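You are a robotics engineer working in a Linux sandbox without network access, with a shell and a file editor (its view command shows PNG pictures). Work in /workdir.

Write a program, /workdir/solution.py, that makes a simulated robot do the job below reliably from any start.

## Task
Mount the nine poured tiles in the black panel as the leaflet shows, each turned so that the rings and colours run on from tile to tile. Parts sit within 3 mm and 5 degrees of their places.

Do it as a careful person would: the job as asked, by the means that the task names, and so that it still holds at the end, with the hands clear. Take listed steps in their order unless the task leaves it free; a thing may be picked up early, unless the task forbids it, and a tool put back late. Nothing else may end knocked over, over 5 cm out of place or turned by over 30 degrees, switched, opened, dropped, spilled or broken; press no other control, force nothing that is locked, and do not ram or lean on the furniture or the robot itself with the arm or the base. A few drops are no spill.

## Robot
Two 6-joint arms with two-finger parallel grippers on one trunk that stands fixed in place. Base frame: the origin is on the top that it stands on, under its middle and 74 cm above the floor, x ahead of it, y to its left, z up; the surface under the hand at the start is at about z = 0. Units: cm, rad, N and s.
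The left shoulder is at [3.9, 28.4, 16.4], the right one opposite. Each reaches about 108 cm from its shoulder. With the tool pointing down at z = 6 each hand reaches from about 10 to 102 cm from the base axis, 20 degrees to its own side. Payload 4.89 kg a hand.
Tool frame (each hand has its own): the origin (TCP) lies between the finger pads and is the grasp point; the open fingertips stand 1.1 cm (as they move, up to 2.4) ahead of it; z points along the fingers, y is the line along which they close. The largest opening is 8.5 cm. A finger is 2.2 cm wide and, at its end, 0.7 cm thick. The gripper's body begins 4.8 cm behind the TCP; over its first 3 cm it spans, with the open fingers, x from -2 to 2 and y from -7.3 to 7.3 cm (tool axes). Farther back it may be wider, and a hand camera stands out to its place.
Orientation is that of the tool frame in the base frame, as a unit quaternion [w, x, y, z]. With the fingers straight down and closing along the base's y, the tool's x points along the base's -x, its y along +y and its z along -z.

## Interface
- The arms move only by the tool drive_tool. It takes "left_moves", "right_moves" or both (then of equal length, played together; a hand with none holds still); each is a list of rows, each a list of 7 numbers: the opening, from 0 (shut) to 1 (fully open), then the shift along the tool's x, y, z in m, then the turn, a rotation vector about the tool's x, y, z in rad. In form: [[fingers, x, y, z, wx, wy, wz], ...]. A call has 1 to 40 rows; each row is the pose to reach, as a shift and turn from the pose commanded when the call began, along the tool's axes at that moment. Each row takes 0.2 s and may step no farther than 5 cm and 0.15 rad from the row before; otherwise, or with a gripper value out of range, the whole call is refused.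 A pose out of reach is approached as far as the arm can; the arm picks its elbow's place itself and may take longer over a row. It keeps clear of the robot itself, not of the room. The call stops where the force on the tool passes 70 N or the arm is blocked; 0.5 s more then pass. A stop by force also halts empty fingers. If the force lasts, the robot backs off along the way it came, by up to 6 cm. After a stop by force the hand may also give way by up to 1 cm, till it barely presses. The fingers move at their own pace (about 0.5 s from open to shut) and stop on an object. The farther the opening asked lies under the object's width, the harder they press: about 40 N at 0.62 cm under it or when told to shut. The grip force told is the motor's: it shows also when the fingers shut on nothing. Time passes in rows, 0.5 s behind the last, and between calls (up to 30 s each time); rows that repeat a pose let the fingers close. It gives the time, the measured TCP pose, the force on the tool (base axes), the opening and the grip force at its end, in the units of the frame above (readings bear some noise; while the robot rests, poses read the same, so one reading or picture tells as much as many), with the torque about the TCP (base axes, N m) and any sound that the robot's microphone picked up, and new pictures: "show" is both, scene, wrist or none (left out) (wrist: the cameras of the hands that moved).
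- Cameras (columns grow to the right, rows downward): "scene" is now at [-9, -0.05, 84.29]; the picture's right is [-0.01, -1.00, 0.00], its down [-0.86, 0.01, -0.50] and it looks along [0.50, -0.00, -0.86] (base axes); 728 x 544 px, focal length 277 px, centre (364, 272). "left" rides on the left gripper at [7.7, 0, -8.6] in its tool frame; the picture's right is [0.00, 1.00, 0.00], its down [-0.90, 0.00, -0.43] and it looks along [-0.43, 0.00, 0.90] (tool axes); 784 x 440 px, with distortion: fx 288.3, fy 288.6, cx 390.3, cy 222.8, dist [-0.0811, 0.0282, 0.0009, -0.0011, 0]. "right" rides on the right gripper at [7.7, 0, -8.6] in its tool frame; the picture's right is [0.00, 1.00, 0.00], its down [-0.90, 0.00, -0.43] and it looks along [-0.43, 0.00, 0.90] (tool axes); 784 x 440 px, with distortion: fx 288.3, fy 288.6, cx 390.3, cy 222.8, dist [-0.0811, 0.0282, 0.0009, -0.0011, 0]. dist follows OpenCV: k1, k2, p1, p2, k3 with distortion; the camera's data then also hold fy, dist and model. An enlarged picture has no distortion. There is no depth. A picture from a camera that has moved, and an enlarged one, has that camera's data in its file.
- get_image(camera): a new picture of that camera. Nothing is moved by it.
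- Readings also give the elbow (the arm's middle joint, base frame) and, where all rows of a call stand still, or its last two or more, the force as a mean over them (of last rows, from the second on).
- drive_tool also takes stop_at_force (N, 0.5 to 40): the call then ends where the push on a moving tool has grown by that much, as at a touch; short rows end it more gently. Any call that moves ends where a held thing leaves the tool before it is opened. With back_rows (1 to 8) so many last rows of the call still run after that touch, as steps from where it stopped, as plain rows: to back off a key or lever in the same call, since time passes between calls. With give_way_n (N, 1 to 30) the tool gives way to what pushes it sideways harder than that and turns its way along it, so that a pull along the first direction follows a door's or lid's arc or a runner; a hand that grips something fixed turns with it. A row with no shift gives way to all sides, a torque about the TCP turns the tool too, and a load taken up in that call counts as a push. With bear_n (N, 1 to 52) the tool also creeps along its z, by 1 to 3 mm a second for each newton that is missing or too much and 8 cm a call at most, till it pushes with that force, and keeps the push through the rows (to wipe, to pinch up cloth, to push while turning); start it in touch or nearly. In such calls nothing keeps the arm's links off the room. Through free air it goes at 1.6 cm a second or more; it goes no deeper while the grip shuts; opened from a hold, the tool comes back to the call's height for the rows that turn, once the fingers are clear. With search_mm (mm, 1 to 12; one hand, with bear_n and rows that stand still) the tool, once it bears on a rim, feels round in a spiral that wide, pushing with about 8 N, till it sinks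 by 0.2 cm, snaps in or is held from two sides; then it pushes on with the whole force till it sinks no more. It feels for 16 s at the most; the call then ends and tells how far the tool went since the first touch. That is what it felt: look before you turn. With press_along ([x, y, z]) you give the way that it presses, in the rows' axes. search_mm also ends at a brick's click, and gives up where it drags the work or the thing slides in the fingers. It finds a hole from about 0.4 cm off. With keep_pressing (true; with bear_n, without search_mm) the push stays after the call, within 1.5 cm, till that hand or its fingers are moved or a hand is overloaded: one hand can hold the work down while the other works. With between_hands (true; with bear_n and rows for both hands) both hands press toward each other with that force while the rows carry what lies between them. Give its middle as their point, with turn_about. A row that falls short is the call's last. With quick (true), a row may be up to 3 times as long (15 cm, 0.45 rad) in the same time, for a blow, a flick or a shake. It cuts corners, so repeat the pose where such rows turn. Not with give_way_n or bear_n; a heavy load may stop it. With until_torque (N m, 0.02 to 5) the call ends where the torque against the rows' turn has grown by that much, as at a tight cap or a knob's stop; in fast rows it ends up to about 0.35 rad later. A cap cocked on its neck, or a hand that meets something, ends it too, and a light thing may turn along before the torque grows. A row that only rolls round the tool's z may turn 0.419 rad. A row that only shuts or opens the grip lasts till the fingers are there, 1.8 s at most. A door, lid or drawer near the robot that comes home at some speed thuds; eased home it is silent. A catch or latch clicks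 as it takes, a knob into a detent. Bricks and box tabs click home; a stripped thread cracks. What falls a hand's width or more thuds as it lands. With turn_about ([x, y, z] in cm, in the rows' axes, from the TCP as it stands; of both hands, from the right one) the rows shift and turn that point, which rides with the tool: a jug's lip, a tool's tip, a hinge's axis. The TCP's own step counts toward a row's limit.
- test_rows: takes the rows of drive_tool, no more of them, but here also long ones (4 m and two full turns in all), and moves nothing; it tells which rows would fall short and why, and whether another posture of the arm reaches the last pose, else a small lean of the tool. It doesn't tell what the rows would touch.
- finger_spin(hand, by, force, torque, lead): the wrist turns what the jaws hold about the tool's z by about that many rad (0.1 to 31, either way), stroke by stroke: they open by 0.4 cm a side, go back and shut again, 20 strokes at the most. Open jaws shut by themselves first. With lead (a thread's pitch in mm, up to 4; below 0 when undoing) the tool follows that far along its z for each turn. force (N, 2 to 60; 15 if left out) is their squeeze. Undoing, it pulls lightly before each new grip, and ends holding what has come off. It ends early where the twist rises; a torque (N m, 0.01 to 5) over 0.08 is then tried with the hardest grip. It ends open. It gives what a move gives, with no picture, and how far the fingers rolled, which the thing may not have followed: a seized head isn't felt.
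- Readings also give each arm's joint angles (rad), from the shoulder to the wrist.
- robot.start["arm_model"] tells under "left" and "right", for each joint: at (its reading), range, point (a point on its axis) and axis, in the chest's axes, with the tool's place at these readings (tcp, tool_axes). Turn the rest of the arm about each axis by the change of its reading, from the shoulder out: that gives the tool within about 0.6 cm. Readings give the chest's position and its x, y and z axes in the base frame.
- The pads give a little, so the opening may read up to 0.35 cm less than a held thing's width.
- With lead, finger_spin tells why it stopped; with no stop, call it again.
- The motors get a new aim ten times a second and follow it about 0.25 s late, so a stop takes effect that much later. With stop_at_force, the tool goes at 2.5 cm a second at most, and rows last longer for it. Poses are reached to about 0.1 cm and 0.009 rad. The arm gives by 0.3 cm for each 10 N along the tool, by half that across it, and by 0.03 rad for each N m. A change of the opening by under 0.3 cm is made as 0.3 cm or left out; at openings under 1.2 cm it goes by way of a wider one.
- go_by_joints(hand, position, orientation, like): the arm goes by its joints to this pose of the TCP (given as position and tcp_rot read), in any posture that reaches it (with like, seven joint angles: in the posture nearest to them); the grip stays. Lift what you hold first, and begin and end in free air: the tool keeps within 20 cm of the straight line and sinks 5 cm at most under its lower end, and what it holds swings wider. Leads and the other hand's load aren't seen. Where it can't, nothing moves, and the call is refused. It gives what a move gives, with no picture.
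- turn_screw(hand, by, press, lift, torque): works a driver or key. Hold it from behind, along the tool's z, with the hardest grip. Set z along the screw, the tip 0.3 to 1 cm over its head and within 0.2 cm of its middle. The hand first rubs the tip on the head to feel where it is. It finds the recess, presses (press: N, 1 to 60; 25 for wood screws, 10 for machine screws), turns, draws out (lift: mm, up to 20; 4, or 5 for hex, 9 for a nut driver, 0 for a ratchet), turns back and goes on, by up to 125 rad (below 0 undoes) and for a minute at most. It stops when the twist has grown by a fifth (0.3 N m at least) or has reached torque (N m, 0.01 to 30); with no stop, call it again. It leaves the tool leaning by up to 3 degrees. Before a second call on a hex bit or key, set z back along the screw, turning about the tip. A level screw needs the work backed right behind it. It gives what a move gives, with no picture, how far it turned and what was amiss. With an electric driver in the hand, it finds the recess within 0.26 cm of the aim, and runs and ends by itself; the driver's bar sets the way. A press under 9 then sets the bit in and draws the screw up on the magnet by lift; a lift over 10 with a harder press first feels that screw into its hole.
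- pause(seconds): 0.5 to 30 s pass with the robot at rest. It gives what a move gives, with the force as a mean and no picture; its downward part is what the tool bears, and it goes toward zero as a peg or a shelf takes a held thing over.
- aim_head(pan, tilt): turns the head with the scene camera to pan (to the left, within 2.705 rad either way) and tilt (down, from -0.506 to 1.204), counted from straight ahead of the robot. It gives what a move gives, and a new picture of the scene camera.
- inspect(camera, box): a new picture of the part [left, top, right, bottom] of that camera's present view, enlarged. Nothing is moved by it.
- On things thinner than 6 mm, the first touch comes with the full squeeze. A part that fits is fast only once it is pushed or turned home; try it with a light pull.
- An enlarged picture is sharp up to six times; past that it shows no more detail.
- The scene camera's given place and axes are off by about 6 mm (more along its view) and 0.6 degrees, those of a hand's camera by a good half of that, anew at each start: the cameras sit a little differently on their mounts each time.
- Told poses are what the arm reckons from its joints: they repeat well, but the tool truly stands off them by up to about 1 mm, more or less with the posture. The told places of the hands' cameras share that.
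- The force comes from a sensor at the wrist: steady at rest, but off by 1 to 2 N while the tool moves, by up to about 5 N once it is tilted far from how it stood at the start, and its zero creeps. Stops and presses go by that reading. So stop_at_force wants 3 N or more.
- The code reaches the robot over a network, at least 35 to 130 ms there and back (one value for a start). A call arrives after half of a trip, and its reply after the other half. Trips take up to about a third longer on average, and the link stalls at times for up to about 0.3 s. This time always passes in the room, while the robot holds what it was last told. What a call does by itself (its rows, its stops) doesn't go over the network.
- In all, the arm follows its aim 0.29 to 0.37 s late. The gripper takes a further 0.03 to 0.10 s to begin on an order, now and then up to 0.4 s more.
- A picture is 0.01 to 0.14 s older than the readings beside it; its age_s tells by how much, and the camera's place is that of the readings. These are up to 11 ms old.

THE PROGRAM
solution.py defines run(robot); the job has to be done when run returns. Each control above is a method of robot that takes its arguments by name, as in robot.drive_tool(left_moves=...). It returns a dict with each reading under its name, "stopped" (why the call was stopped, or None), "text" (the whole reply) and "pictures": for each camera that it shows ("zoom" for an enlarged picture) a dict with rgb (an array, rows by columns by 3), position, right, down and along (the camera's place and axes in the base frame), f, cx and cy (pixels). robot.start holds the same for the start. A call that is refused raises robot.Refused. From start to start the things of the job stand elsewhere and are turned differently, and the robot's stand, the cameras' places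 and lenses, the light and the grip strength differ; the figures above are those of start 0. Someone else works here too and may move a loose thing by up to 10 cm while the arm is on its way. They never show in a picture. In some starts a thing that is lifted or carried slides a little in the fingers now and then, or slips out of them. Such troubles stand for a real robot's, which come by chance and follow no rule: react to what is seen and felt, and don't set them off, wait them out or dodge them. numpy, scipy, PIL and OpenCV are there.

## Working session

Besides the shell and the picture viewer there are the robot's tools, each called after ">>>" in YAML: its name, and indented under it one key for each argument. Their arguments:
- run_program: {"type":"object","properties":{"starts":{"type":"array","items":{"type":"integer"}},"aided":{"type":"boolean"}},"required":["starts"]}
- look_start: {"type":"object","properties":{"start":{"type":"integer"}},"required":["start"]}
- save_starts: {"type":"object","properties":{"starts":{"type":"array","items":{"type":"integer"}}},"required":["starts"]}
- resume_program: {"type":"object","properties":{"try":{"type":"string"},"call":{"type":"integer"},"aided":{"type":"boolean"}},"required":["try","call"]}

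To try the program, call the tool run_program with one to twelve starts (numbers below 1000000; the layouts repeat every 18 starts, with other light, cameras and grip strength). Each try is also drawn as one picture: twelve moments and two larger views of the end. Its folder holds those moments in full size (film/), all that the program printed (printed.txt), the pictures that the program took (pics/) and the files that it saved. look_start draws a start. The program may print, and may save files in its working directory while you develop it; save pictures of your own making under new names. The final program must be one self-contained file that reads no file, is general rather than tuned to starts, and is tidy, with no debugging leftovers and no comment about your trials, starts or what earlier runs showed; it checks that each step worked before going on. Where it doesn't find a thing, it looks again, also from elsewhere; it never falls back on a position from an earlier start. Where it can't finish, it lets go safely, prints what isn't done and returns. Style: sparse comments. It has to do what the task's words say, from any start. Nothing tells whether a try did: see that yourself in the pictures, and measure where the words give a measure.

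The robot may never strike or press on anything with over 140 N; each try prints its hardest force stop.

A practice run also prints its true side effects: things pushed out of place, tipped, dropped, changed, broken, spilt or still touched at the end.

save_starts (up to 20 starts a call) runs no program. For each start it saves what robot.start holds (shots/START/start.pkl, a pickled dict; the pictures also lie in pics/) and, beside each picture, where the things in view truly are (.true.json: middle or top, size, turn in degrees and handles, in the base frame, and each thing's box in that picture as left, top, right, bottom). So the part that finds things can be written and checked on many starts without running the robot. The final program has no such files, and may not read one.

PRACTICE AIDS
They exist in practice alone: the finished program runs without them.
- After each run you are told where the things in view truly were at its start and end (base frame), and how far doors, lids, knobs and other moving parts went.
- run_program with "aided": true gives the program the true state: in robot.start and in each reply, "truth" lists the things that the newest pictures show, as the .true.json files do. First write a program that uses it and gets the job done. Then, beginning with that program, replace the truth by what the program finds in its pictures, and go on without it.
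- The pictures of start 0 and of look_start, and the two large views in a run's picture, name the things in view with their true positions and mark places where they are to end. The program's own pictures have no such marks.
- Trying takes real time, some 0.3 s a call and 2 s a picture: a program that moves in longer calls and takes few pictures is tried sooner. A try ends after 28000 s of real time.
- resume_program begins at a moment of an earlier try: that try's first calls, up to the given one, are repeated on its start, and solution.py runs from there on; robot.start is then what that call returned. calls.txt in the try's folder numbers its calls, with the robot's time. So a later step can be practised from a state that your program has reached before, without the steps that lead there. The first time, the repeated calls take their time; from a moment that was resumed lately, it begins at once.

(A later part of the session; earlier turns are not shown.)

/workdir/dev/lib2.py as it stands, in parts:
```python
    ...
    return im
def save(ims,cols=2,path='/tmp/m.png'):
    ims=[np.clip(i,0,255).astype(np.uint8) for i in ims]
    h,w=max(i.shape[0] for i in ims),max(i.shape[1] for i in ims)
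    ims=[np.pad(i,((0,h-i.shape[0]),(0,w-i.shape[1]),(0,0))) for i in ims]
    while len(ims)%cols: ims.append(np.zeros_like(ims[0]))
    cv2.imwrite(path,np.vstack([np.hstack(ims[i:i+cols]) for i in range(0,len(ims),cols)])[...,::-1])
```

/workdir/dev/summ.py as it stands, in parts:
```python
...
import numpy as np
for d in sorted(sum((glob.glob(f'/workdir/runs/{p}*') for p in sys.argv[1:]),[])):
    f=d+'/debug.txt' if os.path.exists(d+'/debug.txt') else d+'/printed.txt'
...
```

>>> run_program:
  starts: [1000,1001,1002,1003,1004,1005,1006,1007,1008]

```text
start 1000: the program ran to its end; ended at 421 s after 253 calls; force stops 0; side effects: none; picture: runs/035_start1000/film.png
truly, at the start (base frame, cm): mounting panel middle [27.1, 9.0, 1.5], turned -90.0 degrees; blue poured tile middle [17.5, 27.9, 1.4], turned 169.0 degrees; purple poured tile middle [23.9, -22.5, 1.4], turned 5.0 degrees; pink poured tile middle [33.2, 35.6, 1.4], turned 151.0 degrees; teal poured tile middle [40.3, -8.0, 1.4], turned 57.0 degrees; white poured tile middle [11.9, -0.4, 1.1], turned -9.0 degrees; red poured tile middle [41.6, 11.4, 1.4], turned 2.0 degrees; green poured tile middle [14.8, -10.5, 1.4], turned -88.0 degrees; yellow poured tile middle [37.2, 25.9, 1.4], turned 10.0 degrees; orange poured tile middle [30.5, -7.3, 1.4], turned -76.0 degrees; leaflet middle [57.8, 9.0, 13.3], turned -90.0 degrees
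truly, at the end (base frame, cm): mounting panel middle [27.1, 9.0, 1.5], turned -90.0 degrees; blue poured tile middle [33.5, 15.4, 2.6], turned -90.0 degrees; purple poured tile middle [33.5, 9.0, 2.6], turned -90.0 degrees; pink poured tile middle [33.5, 2.6, 2.6], turned -90.0 degrees; teal poured tile middle [27.1, 15.5, 2.6], turned -90.0 degrees; white poured tile middle [27.1, 8.9, 2.6], turned -90.0 degrees; red poured tile middle [27.1, 2.6, 2.6], turned -90.0 degrees; green poured tile middle [20.7, 15.4, 2.6], turned -90.0 degrees; yellow poured tile middle [20.7, 9.0, 2.6], turned -90.0 degrees; orange poured tile middle [20.7, 2.6, 2.6], turned -90.0 degrees; teal mailer front wall middle [-5.3, -77.0, 0.2], turned to 0.0 degrees (shut 90.0, open 0.0)
truly, parts that move: teal mailer tuck flap turns from 90 (shut) to 0 (open) degrees: -0 at the start, -0 to -0 on the way, -0 at the end; teal mailer lid turns from 90 (shut) to 0 (open) degrees: -0 at the start, -0 to -0 on the way, -0 at the end; teal mailer right lid wing turns from 90 (shut) to 0 (open) degrees: 0 at the start, 0 to 0 on the way, 0 at the end; teal mailer left lid wing turns from 90 (shut) to 0 (open) degrees: 0 at the start, 0 to 0 on the way, 0 at the end; teal mailer front wall turns from 90 (shut) to 0 (open) degrees: 0 at the start, 0 to 0 on the way, 0 at the end; teal mailer left inner wall turns from 90 (shut) to 0 (open) degrees: 0 at the start, 0 to 0 on the way, 0 at the end; teal mailer left wall top turns from 90 (shut) to 0 (open) degrees: 0 at the start, 0 to 0 on the way, 0 at the end; teal mailer right back ear turns from 90 (shut) to 0 (open) degrees: 0 at the start, 0 to 0 on the way, 0 at the end
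the left arm did not arrive: stopped in row 6 (left hand): the held thing left the tool; the commanded pose is now the measured one
All nine tiles are mounted.

start 1001: the program ran to its end; ended at 394 s after 242 calls; force stops 0; side effects: none; picture: runs/035_start1001/film.png
truly, at the start (base frame, cm): mounting panel middle [27.1, 4.0, 1.5], turned -90.0 degrees; blue poured tile middle [6.4, 12.5, 0.8], turned 70.0 degrees; purple poured tile middle [32.7, -27.1, 1.4], turned 99.0 degrees; pink poured tile middle [33.0, 28.8, 1.4], turned -32.0 degrees; teal poured tile middle [42.7, -15.3, 1.4], turned -60.0 degrees; white poured tile middle [9.4, -4.9, 0.8], turned -9.0 degrees; red poured tile middle [37.6, 21.0, 1.4], turned -87.0 degrees; green poured tile middle [15.0, -22.1, 1.4], turned 74.0 degrees; yellow poured tile middle [28.6, 21.0, 1.4], turned 93.0 degrees; orange poured tile middle [42.7, -6.5, 1.4], turned -132.0 degrees; leaflet middle [57.8, 4.0, 13.3], turned -90.0 degrees; tile work board middle [30.3, 4.0, 0.3], turned -90.0 degrees
truly, at the end (base frame, cm): mounting panel middle [27.1, 4.0, 1.5], turned -90.0 degrees; blue poured tile middle [33.6, 10.4, 2.6], turned -90.0 degrees; purple poured tile middle [33.5, 4.0, 2.6], turned -90.0 degrees; pink poured tile middle [33.5, -2.4, 2.6], turned -90.0 degrees; teal poured tile middle [27.1, 10.4, 2.6], turned -90.0 degrees; white poured tile middle [27.1, 3.9, 2.6], turned -90.0 degrees; red poured tile middle [27.1, -2.4, 2.6], turned -90.0 degrees; green poured tile middle [20.7, 10.4, 2.6], turned -90.0 degrees; yellow poured tile middle [20.7, 4.0, 2.6], turned -90.0 degrees; orange poured tile middle [20.7, -2.5, 2.6], turned -90.0 degrees; teal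 mailer front wall middle [-5.3, -82.0, 0.2], turned to 0.0 degrees (shut 90.0, open 0.0); teal mailer left front ear middle [-5.2, -71.0, 0.2], turned to -0.0 degrees (shut 90.0, open 0.0)
truly, parts that move: teal mailer left lid wing turns from 90 (shut) to 0 (open) degrees: 0 at the start, 0 to 0 on the way, 0 at the end; teal mailer lid turns from 90 (shut) to 0 (open) degrees: -0 at the start, -0 to -0 on the way, -0 at the end; teal mailer right lid wing turns from 90 (shut) to 0 (open) degrees: 0 at the start, 0 to 0 on the way, 0 at the end; teal mailer front wall turns from 90 (shut) to 0 (open) degrees: 0 at the start, 0 to 0 on the way, 0 at the end; teal mailer left front ear turns from 90 (shut) to 0 (open) degrees: -0 at the start, -0 to -0 on the way, -0 at the end; teal mailer left inner wall turns from 90 (shut) to 0 (open) degrees: 0 at the start, 0 to 0 on the way, 0 at the end
the left arm did not arrive: stopped in row 6 (left hand): the held thing left the tool; the commanded pose is now the measured one
All nine tiles are mounted.

start 1002: the program ran to its end; ended at 399 s after 251 calls; force stops 0; side effects: none; picture: runs/035_start1002/film.png
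truly, at the start (base frame, cm): mounting panel middle [28.1, 8.7, 1.5], turned -92.0 degrees; blue poured tile middle [20.2, 37.8, 1.4], turned -134.0 degrees; purple poured tile middle [37.1, -21.7, 1.4], turned 168.0 degrees; pink poured tile middle [30.2, 37.0, 1.4], turned 164.0 degrees; teal poured tile middle [41.8, -10.1, 1.4], turned 61.0 degrees; white poured tile middle [11.0, -20.2, 1.1], turned 19.0 degrees; red poured tile middle [35.2, 28.9, 1.4], turned 174.0 degrees; green poured tile middle [20.6, -19.0, 1.4], turned 64.0 degrees; yellow poured tile middle [44.1, 15.3, 1.4], turned 35.0 degrees; orange poured tile middle [29.0, -8.3, 1.4], turned -90.0 degrees; leaflet middle [61.3, -0.1, 13.3], turned -92.0 degrees; tile work board middle [31.4, 8.6, 0.3], turned -92.0 degrees
truly, at the end (base frame, cm): mounting panel middle [28.1, 8.7, 1.5], turned -92.0 degrees; blue poured tile middle [34.7, 14.9, 2.6], turned -92.0 degrees; purple poured tile middle [34.5, 8.5, 2.6], turned -92.0 degrees; pink poured tile middle [34.4, 2.2, 2.6], turned -92.0 degrees; teal poured tile middle [28.4, 15.2, 2.6], turned -91.0 degrees; white poured tile middle [28.2, 8.7, 2.6], turned -92.0 degrees; red poured tile middle [27.9, 2.3, 2.6], turned -92.0 degrees; green poured tile middle [21.9, 15.3, 2.6], turned -92.0 degrees; yellow poured tile middle [21.7, 9.0, 2.6], turned -92.0 degrees; orange poured tile middle [21.5, 2.6, 2.6], turned -92.0 degrees
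truly, parts that move: teal mailer back wall turns from 90 (shut) to 0 (open) degrees: -0 at the start, -0 to -0 on the way, -0 at the end; teal mailer left inner wall turns from 90 (shut) to 0 (open) degrees: 0 at the start, 0 to 0 on the way, 0 at the end; teal mailer left outer wall turns from 90 (shut) to 0 (open) degrees: -0 at the start, -0 to -0 on the way, -0 at the end; teal mailer tuck flap turns from 90 (shut) to 0 (open) degrees: -0 at the start, -0 to -0 on the way, -0 at the end; teal mailer lid turns from 90 (shut) to 0 (open) degrees: -0 at the start, -0 to -0 on the way, -0 at the end; teal mailer right back ear turns from 90 (shut) to 0 (open) degrees: 0 at the start, 0 to 0 on the way, 0 at the end; teal mailer left lid wing turns from 90 (shut) to 0 (open) degrees: 0 at the start, 0 to 0 on the way, 0 at the end
All nine tiles are mounted.

start 1003: the program ran to its end; ended at 389 s after 233 calls; force stops 0; side effects: none; picture: runs/035_start1003/film.png
truly, at the start (base frame, cm): mounting panel middle [30.5, 9.0, 1.5], turned -88.0 degrees; purple poured tile middle [36.3, -17.0, 1.4], turned 135.0 degrees; pink poured tile middle [31.5, 42.0, 1.4], turned 65.0 degrees; teal poured tile middle [47.4, -10.6, 1.4], turned 18.0 degrees; white poured tile middle [11.1, -6.5, 0.8], turned 165.0 degrees; red poured tile middle [44.9, 21.8, 1.4], turned -72.0 degrees; green poured tile middle [18.3, -15.9, 1.4], turned -65.0 degrees; yellow poured tile middle [35.8, 26.5, 1.4], turned 178.0 degrees; orange poured tile middle [32.6, -7.9, 1.4], turned -86.0 degrees; leaflet middle [62.8, 9.0, 13.3], turned -90.0 degrees; tile work board middle [33.7, 9.1, 0.3], turned -88.0 degrees
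truly, at the end (base frame, cm): mounting panel middle [30.5, 9.0, 1.5], turned -88.0 degrees; blue poured tile middle [36.6, 15.5, 2.6], turned -88.0 degrees; purple poured tile middle [36.9, 9.3, 2.6], turned -88.0 degrees; pink poured tile middle [37.1, 2.8, 2.6], turned -88.0 degrees; teal poured tile middle [30.2, 15.5, 2.6], turned -88.0 degrees; white poured tile middle [30.5, 8.9, 2.6], turned -87.0 degrees; red poured tile middle [30.7, 2.5, 2.6], turned -88.0 degrees; green poured tile middle [23.8, 15.1, 2.6], turned -88.0 degrees; yellow poured tile middle [24.0, 8.7, 2.6], turned -88.0 degrees; orange poured tile middle [24.3, 2.4, 2.6], turned -88.0 degrees
truly, parts that move: teal mailer lid turns from 90 (shut) to 0 (open) degrees: -0 at the start, -0 to -0 on the way, -0 at the end; teal mailer right lid wing turns from 90 (shut) to 0 (open) degrees: 0 at the start, 0 to 0 on the way, 0 at the end; teal mailer left inner wall turns from 90 (shut) to 0 (open) degrees: 0 at the start, 0 to 0 on the way, 0 at the end; teal mailer tuck flap turns from 90 (shut) to 0 (open) degrees: -0 at the start, -0 to -0 on the way, -0 at the end; teal mailer right back ear turns from 90 (shut) to 0 (open) degrees: 0 at the start, 0 to 0 on the way, 0 at the end; teal mailer back wall turns from 90 (shut) to 0 (open) degrees: -0 at the start, -0 to -0 on the way, -0 at the end; teal mailer left lid wing turns from 90 (shut) to 0 (open) degrees: 0 at the start, 0 to 0 on the way, 0 at the end
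All nine tiles are mounted.

start 1004: the program ran to its end; ended at 381 s after 236 calls; force stops 0; side effects: none; picture: runs/035_start1004/film.png
truly, at the start (base frame, cm): mounting panel middle [30.2, 2.9, 1.5], turned -11.0 degrees; blue poured tile middle [17.8, 25.0, 1.3], turned 24.0 degrees; purple poured tile middle [34.2, -25.8, 1.4], turned 101.0 degrees; pink poured tile middle [37.9, 27.1, 1.4], turned 114.0 degrees; teal poured tile middle [46.9, -16.0, 1.4], turned -22.0 degrees; white poured tile middle [24.4, -14.5, 1.4], turned -4.0 degrees; red poured tile middle [47.2, 9.3, 1.4], turned 154.0 degrees; green poured tile middle [19.6, -23.6, 1.4], turned -98.0 degrees; yellow poured tile middle [33.2, 19.5, 1.4], turned 93.0 degrees; orange poured tile middle [33.4, -14.5, 1.4], turned -88.0 degrees; leaflet middle [62.8, -1.0, 13.3], turned -90.0 degrees; tile work board middle [35.0, 2.5, 0.3], turned -90.0 degrees
truly, at the end (base frame, cm): mounting panel middle [30.2, 2.9, 1.5], turned -11.0 degrees; blue poured tile middle [37.7, 8.1, 2.6], turned -101.0 degrees; purple poured tile middle [36.6, 1.7, 2.6], turned -100.0 degrees; pink poured tile middle [35.4, -4.6, 2.6], turned -100.0 degrees; teal poured tile middle [31.4, 9.2, 2.6], turned -100.0 degrees; white poured tile middle [30.3, 2.9, 2.6], turned -101.0 degrees; red poured tile middle [29.1, -3.5, 2.6], turned -100.0 degrees; green poured tile middle [25.2, 10.4, 2.6], turned -100.0 degrees; yellow poured tile middle [24.0, 4.1, 2.6], turned -101.0 degrees; orange poured tile middle [22.8, -2.2, 2.6], turned -100.0 degrees
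truly, parts that move: teal mailer tuck flap turns from 90 (shut) to 0 (open) degrees: -0 at the start, -0 to -0 on the way, -0 at the end; teal mailer left lid wing turns from 90 (shut) to 0 (open) degrees: 0 at the start, 0 to 0 on the way, 0 at the end; teal mailer lid turns from 90 (shut) to 0 (open) degrees: -0 at the start, -0 to -0 on the way, -0 at the end; teal mailer left back ear turns from 90 (shut) to 0 (open) degrees: 0 at the start, 0 to 0 on the way, 0 at the end; teal mailer back wall turns from 90 (shut) to 0 (open) degrees: -0 at the start, -0 to -0 on the way, -0 at the end; teal mailer left outer wall turns from 90 (shut) to 0 (open) degrees: -0 at the start, -0 to -0 on the way, -0 at the end
All nine tiles are mounted.

start 1005: the program ran to its end; ended at 424 s after 254 calls; force stops 0; side effects: none; picture: runs/035_start1005/film.png
truly, at the start (base frame, cm): mounting panel middle [32.2, 15.5, 1.5], turned 91.0 degrees; purple poured tile middle [33.6, -12.4, 1.4], turned -132.0 degrees; pink poured tile middle [42.9, 43.0, 1.4], turned 144.0 degrees; teal poured tile middle [43.8, -1.9, 1.4], turned 70.0 degrees; white poured tile middle [13.4, 16.6, 1.1], turned 56.0 degrees; red poured tile middle [41.7, 33.1, 1.4], turned -128.0 degrees; green poured tile middle [21.2, -10.1, 1.4], turned -92.0 degrees; yellow poured tile middle [31.3, 32.5, 1.4], turned -164.0 degrees; orange poured tile middle [26.7, -0.7, 1.4], turned -141.0 degrees; leaflet middle [62.8, 14.0, 13.3], turned -90.0 degrees; tile work board middle [33.2, 17.7, 0.3], turned -87.0 degrees
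truly, at the end (base frame, cm): mounting panel middle [32.2, 15.5, 1.5], turned 91.0 degrees; blue poured tile middle [38.3, 22.1, 2.6], turned -88.0 degrees; purple poured tile middle [38.6, 15.7, 2.6], turned -89.0 degrees; pink poured tile middle [38.7, 9.2, 2.6], turned -88.0 degrees; teal poured tile middle [32.1, 21.9, 2.6], turned -88.0 degrees; white poured tile middle [32.2, 15.5, 2.6], turned -88.0 degrees; red poured tile middle [32.4, 9.1, 2.6], turned -88.0 degrees; green poured tile middle [25.7, 21.7, 2.6], turned -88.0 degrees; yellow poured tile middle [25.8, 15.3, 2.6], turned -89.0 degrees; orange poured tile middle [26.0, 9.0, 2.6], turned -88.0 degrees
truly, parts that move: teal mailer lid turns from 90 (shut) to 0 (open) degrees: -0 at the start, -0 to -0 on the way, -0 at the end; teal mailer right lid wing turns from 90 (shut) to 0 (open) degrees: 0 at the start, 0 to 0 on the way, 0 at the end; teal mailer tuck flap turns from 90 (shut) to 0 (open) degrees: -0 at the start, -0 to -0 on the way, -0 at the end; teal mailer right back ear turns from 90 (shut) to 0 (open) degrees: 0 at the start, 0 to 0 on the way, 0 at the end; teal mailer left lid wing turns from 90 (shut) to 0 (open) degrees: 0 at the start, 0 to 0 on the way, 0 at the end
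All nine tiles are mounted.

start 1006: the program ran to its end; ended at 409 s after 246 calls; force stops 0; side effects: none; picture: runs/035_start1006/film.png
truly, at the start (base frame, cm): mounting panel middle [32.0, 9.0, 1.5], turned -90.0 degrees; blue poured tile middle [23.8, 33.8, 1.4], turned 91.0 degrees; purple poured tile middle [28.4, -22.2, 1.4], turned 71.0 degrees; pink poured tile middle [40.7, 40.4, 1.4], turned -154.0 degrees; teal poured tile middle [35.7, -6.3, 1.4], turned 69.0 degrees; white poured tile middle [10.7, 2.9, 0.8], turned 63.0 degrees; red poured tile middle [47.0, 28.4, 1.4], turned 31.0 degrees; green poured tile middle [20.2, -21.0, 1.4], turned 47.0 degrees; yellow poured tile middle [39.2, 23.6, 1.4], turned 95.0 degrees; orange poured tile middle [48.1, 12.5, 1.4], turned 173.0 degrees; leaflet middle [62.8, 9.0, 13.3], turned -90.0 degrees; tile work board middle [35.3, 9.0, 0.3], turned -90.0 degrees
truly, at the end (base frame, cm): mounting panel middle [32.1, 9.0, 1.5], turned -90.0 degrees; blue poured tile middle [38.5, 15.4, 2.6], turned -90.0 degrees; purple poured tile middle [38.4, 9.0, 2.6], turned -90.0 degrees; pink poured tile middle [38.5, 2.6, 2.6], turned -90.0 degrees; teal poured tile middle [32.1, 15.4, 2.6], turned -89.0 degrees; white poured tile middle [32.1, 9.0, 2.6], turned -90.0 degrees; red poured tile middle [32.1, 2.6, 2.6], turned -90.0 degrees; green poured tile middle [25.7, 15.5, 2.6], turned -90.0 degrees; yellow poured tile middle [25.7, 9.0, 2.6], turned -90.0 degrees; orange poured tile middle [25.6, 2.5, 2.6], turned -90.0 degrees
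truly, parts that move: teal mailer lid turns from 90 (shut) to 0 (open) degrees: -0 at the start, -0 to -0 on the way, -0 at the end; teal mailer left lid wing turns from 90 (shut) to 0 (open) degrees: 0 at the start, 0 to 0 on the way, 0 at the end; teal mailer right lid wing turns from 90 (shut) to 0 (open) degrees: 0 at the start, 0 to 0 on the way, 0 at the end; teal mailer left inner wall turns from 90 (shut) to 0 (open) degrees: 0 at the start, 0 to 0 on the way, 0 at the end; teal mailer tuck flap turns from 90 (shut) to 0 (open) degrees: -0 at the start, -0 to -0 on the way, -0 at the end; teal mailer right back ear turns from 90 (shut) to 0 (open) degrees: 0 at the start, 0 to 0 on the way, 0 at the end; teal mailer back wall turns from 90 (shut) to 0 (open) degrees: -0 at the start, -0 to -0 on the way, -0 at the end
All nine tiles are mounted.

start 1007: the program ran to its end; ended at 480 s after 267 calls; force stops 0; side effects: none; picture: runs/035_start1007/film.png
truly, at the start (base frame, cm): mounting panel middle [27.1, 4.0, 1.5], turned -90.0 degrees; blue poured tile middle [11.1, 23.5, 1.1], turned 66.0 degrees; purple poured tile middle [28.1, -22.2, 1.4], turned -89.0 degrees; pink poured tile middle [37.0, 34.4, 1.4], turned -76.0 degrees; teal poured tile middle [36.6, -17.4, 1.4], turned 5.0 degrees; white poured tile middle [17.5, -28.4, 1.4], turned -7.0 degrees; red poured tile middle [42.2, 25.9, 1.4], turned -16.0 degrees; green poured tile middle [17.8, -11.4, 1.4], turned -164.0 degrees; yellow poured tile middle [25.9, 24.2, 1.4], turned -30.0 degrees; orange poured tile middle [42.6, 4.0, 1.4], turned 86.0 degrees; leaflet middle [58.1, 3.2, 13.3], turned -90.0 degrees; tile work board middle [30.3, 4.0, 0.3],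 turned -90.0 degrees
truly, at the end (base frame, cm): mounting panel middle [27.1, 4.0, 1.5], turned -90.0 degrees; blue poured tile middle [33.5, 10.4, 2.6], turned -90.0 degrees; purple poured tile middle [33.5, 4.0, 2.6], turned -90.0 degrees; pink poured tile middle [33.5, -2.4, 2.6], turned -90.0 degrees; teal poured tile middle [27.1, 10.4, 2.6], turned -90.0 degrees; white poured tile middle [27.1, 4.0, 2.6], turned -90.0 degrees; red poured tile middle [27.1, -2.4, 2.6], turned -90.0 degrees; green poured tile middle [20.7, 10.3, 2.6], turned -90.0 degrees; yellow poured tile middle [20.7, 4.0, 2.6], turned -90.0 degrees; orange poured tile middle [20.7, -2.3, 2.6], turned -90.0 degrees; teal mailer front wall middle [-5.3, -82.0, 0.2], turned to 0.0 degrees (shut 90.0, open 0.0); teal mailer left front ear middle [-5.2, -71.0, 0.2], turned to -0.0 degrees (shut 90.0, open 0.0)
truly, parts that move: teal mailer lid turns from 90 (shut) to 0 (open) degrees: -0 at the start, -0 to -0 on the way, -0 at the end; teal mailer left lid wing turns from 90 (shut) to 0 (open) degrees: 0 at the start, 0 to 0 on the way, 0 at the end; teal mailer right lid wing turns from 90 (shut) to 0 (open) degrees: 0 at the start, 0 to 0 on the way, 0 at the end; teal mailer front wall turns from 90 (shut) to 0 (open) degrees: 0 at the start, 0 to 0 on the way, 0 at the end; teal mailer left front ear turns from 90 (shut) to 0 (open) degrees: -0 at the start, -0 to -0 on the way, -0 at the end; teal mailer left inner wall turns from 90 (shut) to 0 (open) degrees: 0 at the start, 0 to 0 on the way, 0 at the end; teal mailer left wall top turns from 90 (shut) to 0 (open) degrees: 0 at the start, 0 to 0 on the way, 0 at the end; teal mailer left back ear turns from 90 (shut) to 0 (open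) degrees: 0 at the start, 0 to 0 on the way, 0 at the end
the right arm did not arrive: stopped in row 7 (right hand): the held thing left the tool; the commanded pose is now the measured one
All nine tiles are mounted.

start 1008: the program ran to its end; ended at 453 s after 265 calls; force stops 0; side effects: none; picture: runs/035_start1008/film.png
truly, at the start (base frame, cm): mounting panel middle [33.9, -0.8, 1.5], turned 174.0 degrees; blue poured tile middle [19.1, 21.1, 1.4], turned -72.0 degrees; purple poured tile middle [43.7, -25.8, 1.4], turned 106.0 degrees; pink poured tile middle [28.3, 27.1, 1.4], turned -25.0 degrees; teal poured tile middle [41.1, -17.1, 1.4], turned -174.0 degrees; white poured tile middle [20.9, -18.9, 1.4], turned -127.0 degrees; red poured tile middle [44.1, 16.9, 1.4], turned -125.0 degrees; yellow poured tile middle [30.0, 16.2, 1.4], turned 97.0 degrees; orange poured tile middle [31.6, -22.7, 1.4], turned 109.0 degrees; leaflet middle [62.8, -1.0, 13.3], turned -90.0 degrees; tile work board middle [32.8, -0.6, 0.3], turned -86.0 degrees
truly, at the end (base frame, cm): mounting panel middle [33.9, -0.8, 1.5], turned 174.0 degrees; blue poured tile middle [40.8, 4.9, 2.6], turned -96.0 degrees; purple poured tile middle [40.3, -1.4, 2.6], turned -96.0 degrees; pink poured tile middle [39.5, -7.8, 2.6], turned -96.0 degrees; teal poured tile middle [34.6, 5.5, 2.6], turned -96.0 degrees; white poured tile middle [33.8, -0.8, 2.6], turned -96.0 degrees; red poured tile middle [33.2, -7.2, 2.6], turned -96.0 degrees; green poured tile middle [28.1, 6.3, 2.6], turned -95.0 degrees; yellow poured tile middle [27.6, -0.1, 2.6], turned -96.0 degrees; orange poured tile middle [26.8, -6.4, 2.6], turned -96.0 degrees
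truly, parts that move: teal mailer tuck flap turns from 90 (shut) to 0 (open) degrees: -0 at the start, -0 to -0 on the way, -0 at the end; teal mailer left lid wing turns from 90 (shut) to 0 (open) degrees: 0 at the start, 0 to 0 on the way, 0 at the end; teal mailer lid turns from 90 (shut) to 0 (open) degrees: -0 at the start, -0 to -0 on the way, -0 at the end; teal mailer left back ear turns from 90 (shut) to 0 (open) degrees: 0 at the start, 0 to 0 on the way, 0 at the end; teal mailer right lid wing turns from 90 (shut) to 0 (open) degrees: 0 at the start, 0 to 0 on the way, 0 at the end; teal mailer back wall turns from 90 (shut) to 0 (open) degrees: -0 at the start, -0 to -0 on the way, -0 at the end; teal mailer right back ear turns from 90 (shut) to 0 (open) degrees: 0 at the start, 0 to 0 on the way, 0 at the end; teal mailer left inner wall turns from 90 (shut) to 0 (open) degrees: 0 at the start, 0 to 0 on the way, 0 at the end
the right arm did not arrive: stopped in row 6 (right hand): the held thing left the tool; the commanded pose is now the measured one
All nine tiles are mounted.
```

View /workdir/runs/035_start1004/film.png

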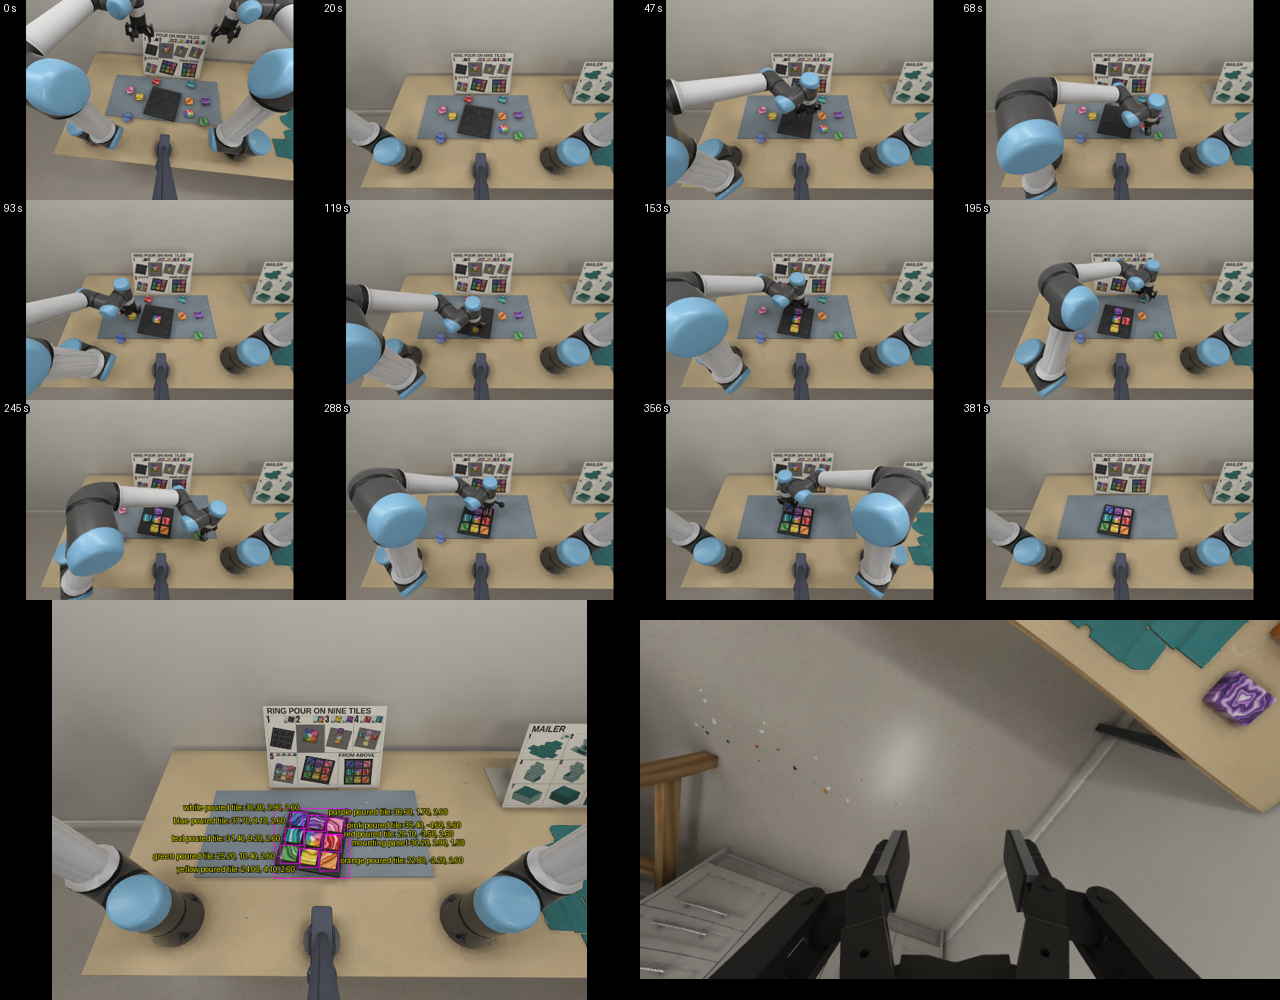

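```bash
cd /workdir/runs/035_start1004; ls film; ls pics | tail -8
```

```text
00_0s.png
01_20s.png
02_47s.png
03_68s.png
04_93s.png
05_119s.png
06_153s.png
07_195s.png
08_245s.png
09_288s.png
10_356s.png
11_381s.png
269_scene.json
269_scene.png
270_zoom.json
270_zoom.png
271_scene.json
271_scene.png
272_zoom.json
272_zoom.png
```

```bash
cd /workdir/runs; cat > ../dev/ends.py <<'EOF'
import sys,glob,cv2,numpy as np
ims=[]
for d in sorted(sum((glob.glob(f'/workdir/runs/{p}*') for p in sys.argv[1:]),[])):
    im=cv2.imread(sorted(glob.glob(d+'/pics/*_zoom.png'),key=lambda p:int(p.split('/')[-1].split('_')[0]))[-1]); h,w=im.shape[:2]
    im=cv2.resize(im[int(.08*h):int(.92*h),int(.1*w):int(.9*w)],(300,270),interpolation=cv2.INTER_AREA); cv2.putText(im,d.split('start')[-1],(3,15),0,.5,(0,255,255),1); ims.append(im)
while len(ims)%5: ims.append(np.zeros_like(ims[0]))
cv2.imwrite('/tmp/m.png',np.vstack([np.hstack(ims[i:i+5]) for i in range(0,len(ims),5)]))
EOF
python3 ../dev/ends.py 035
```

```text
(no output)
```

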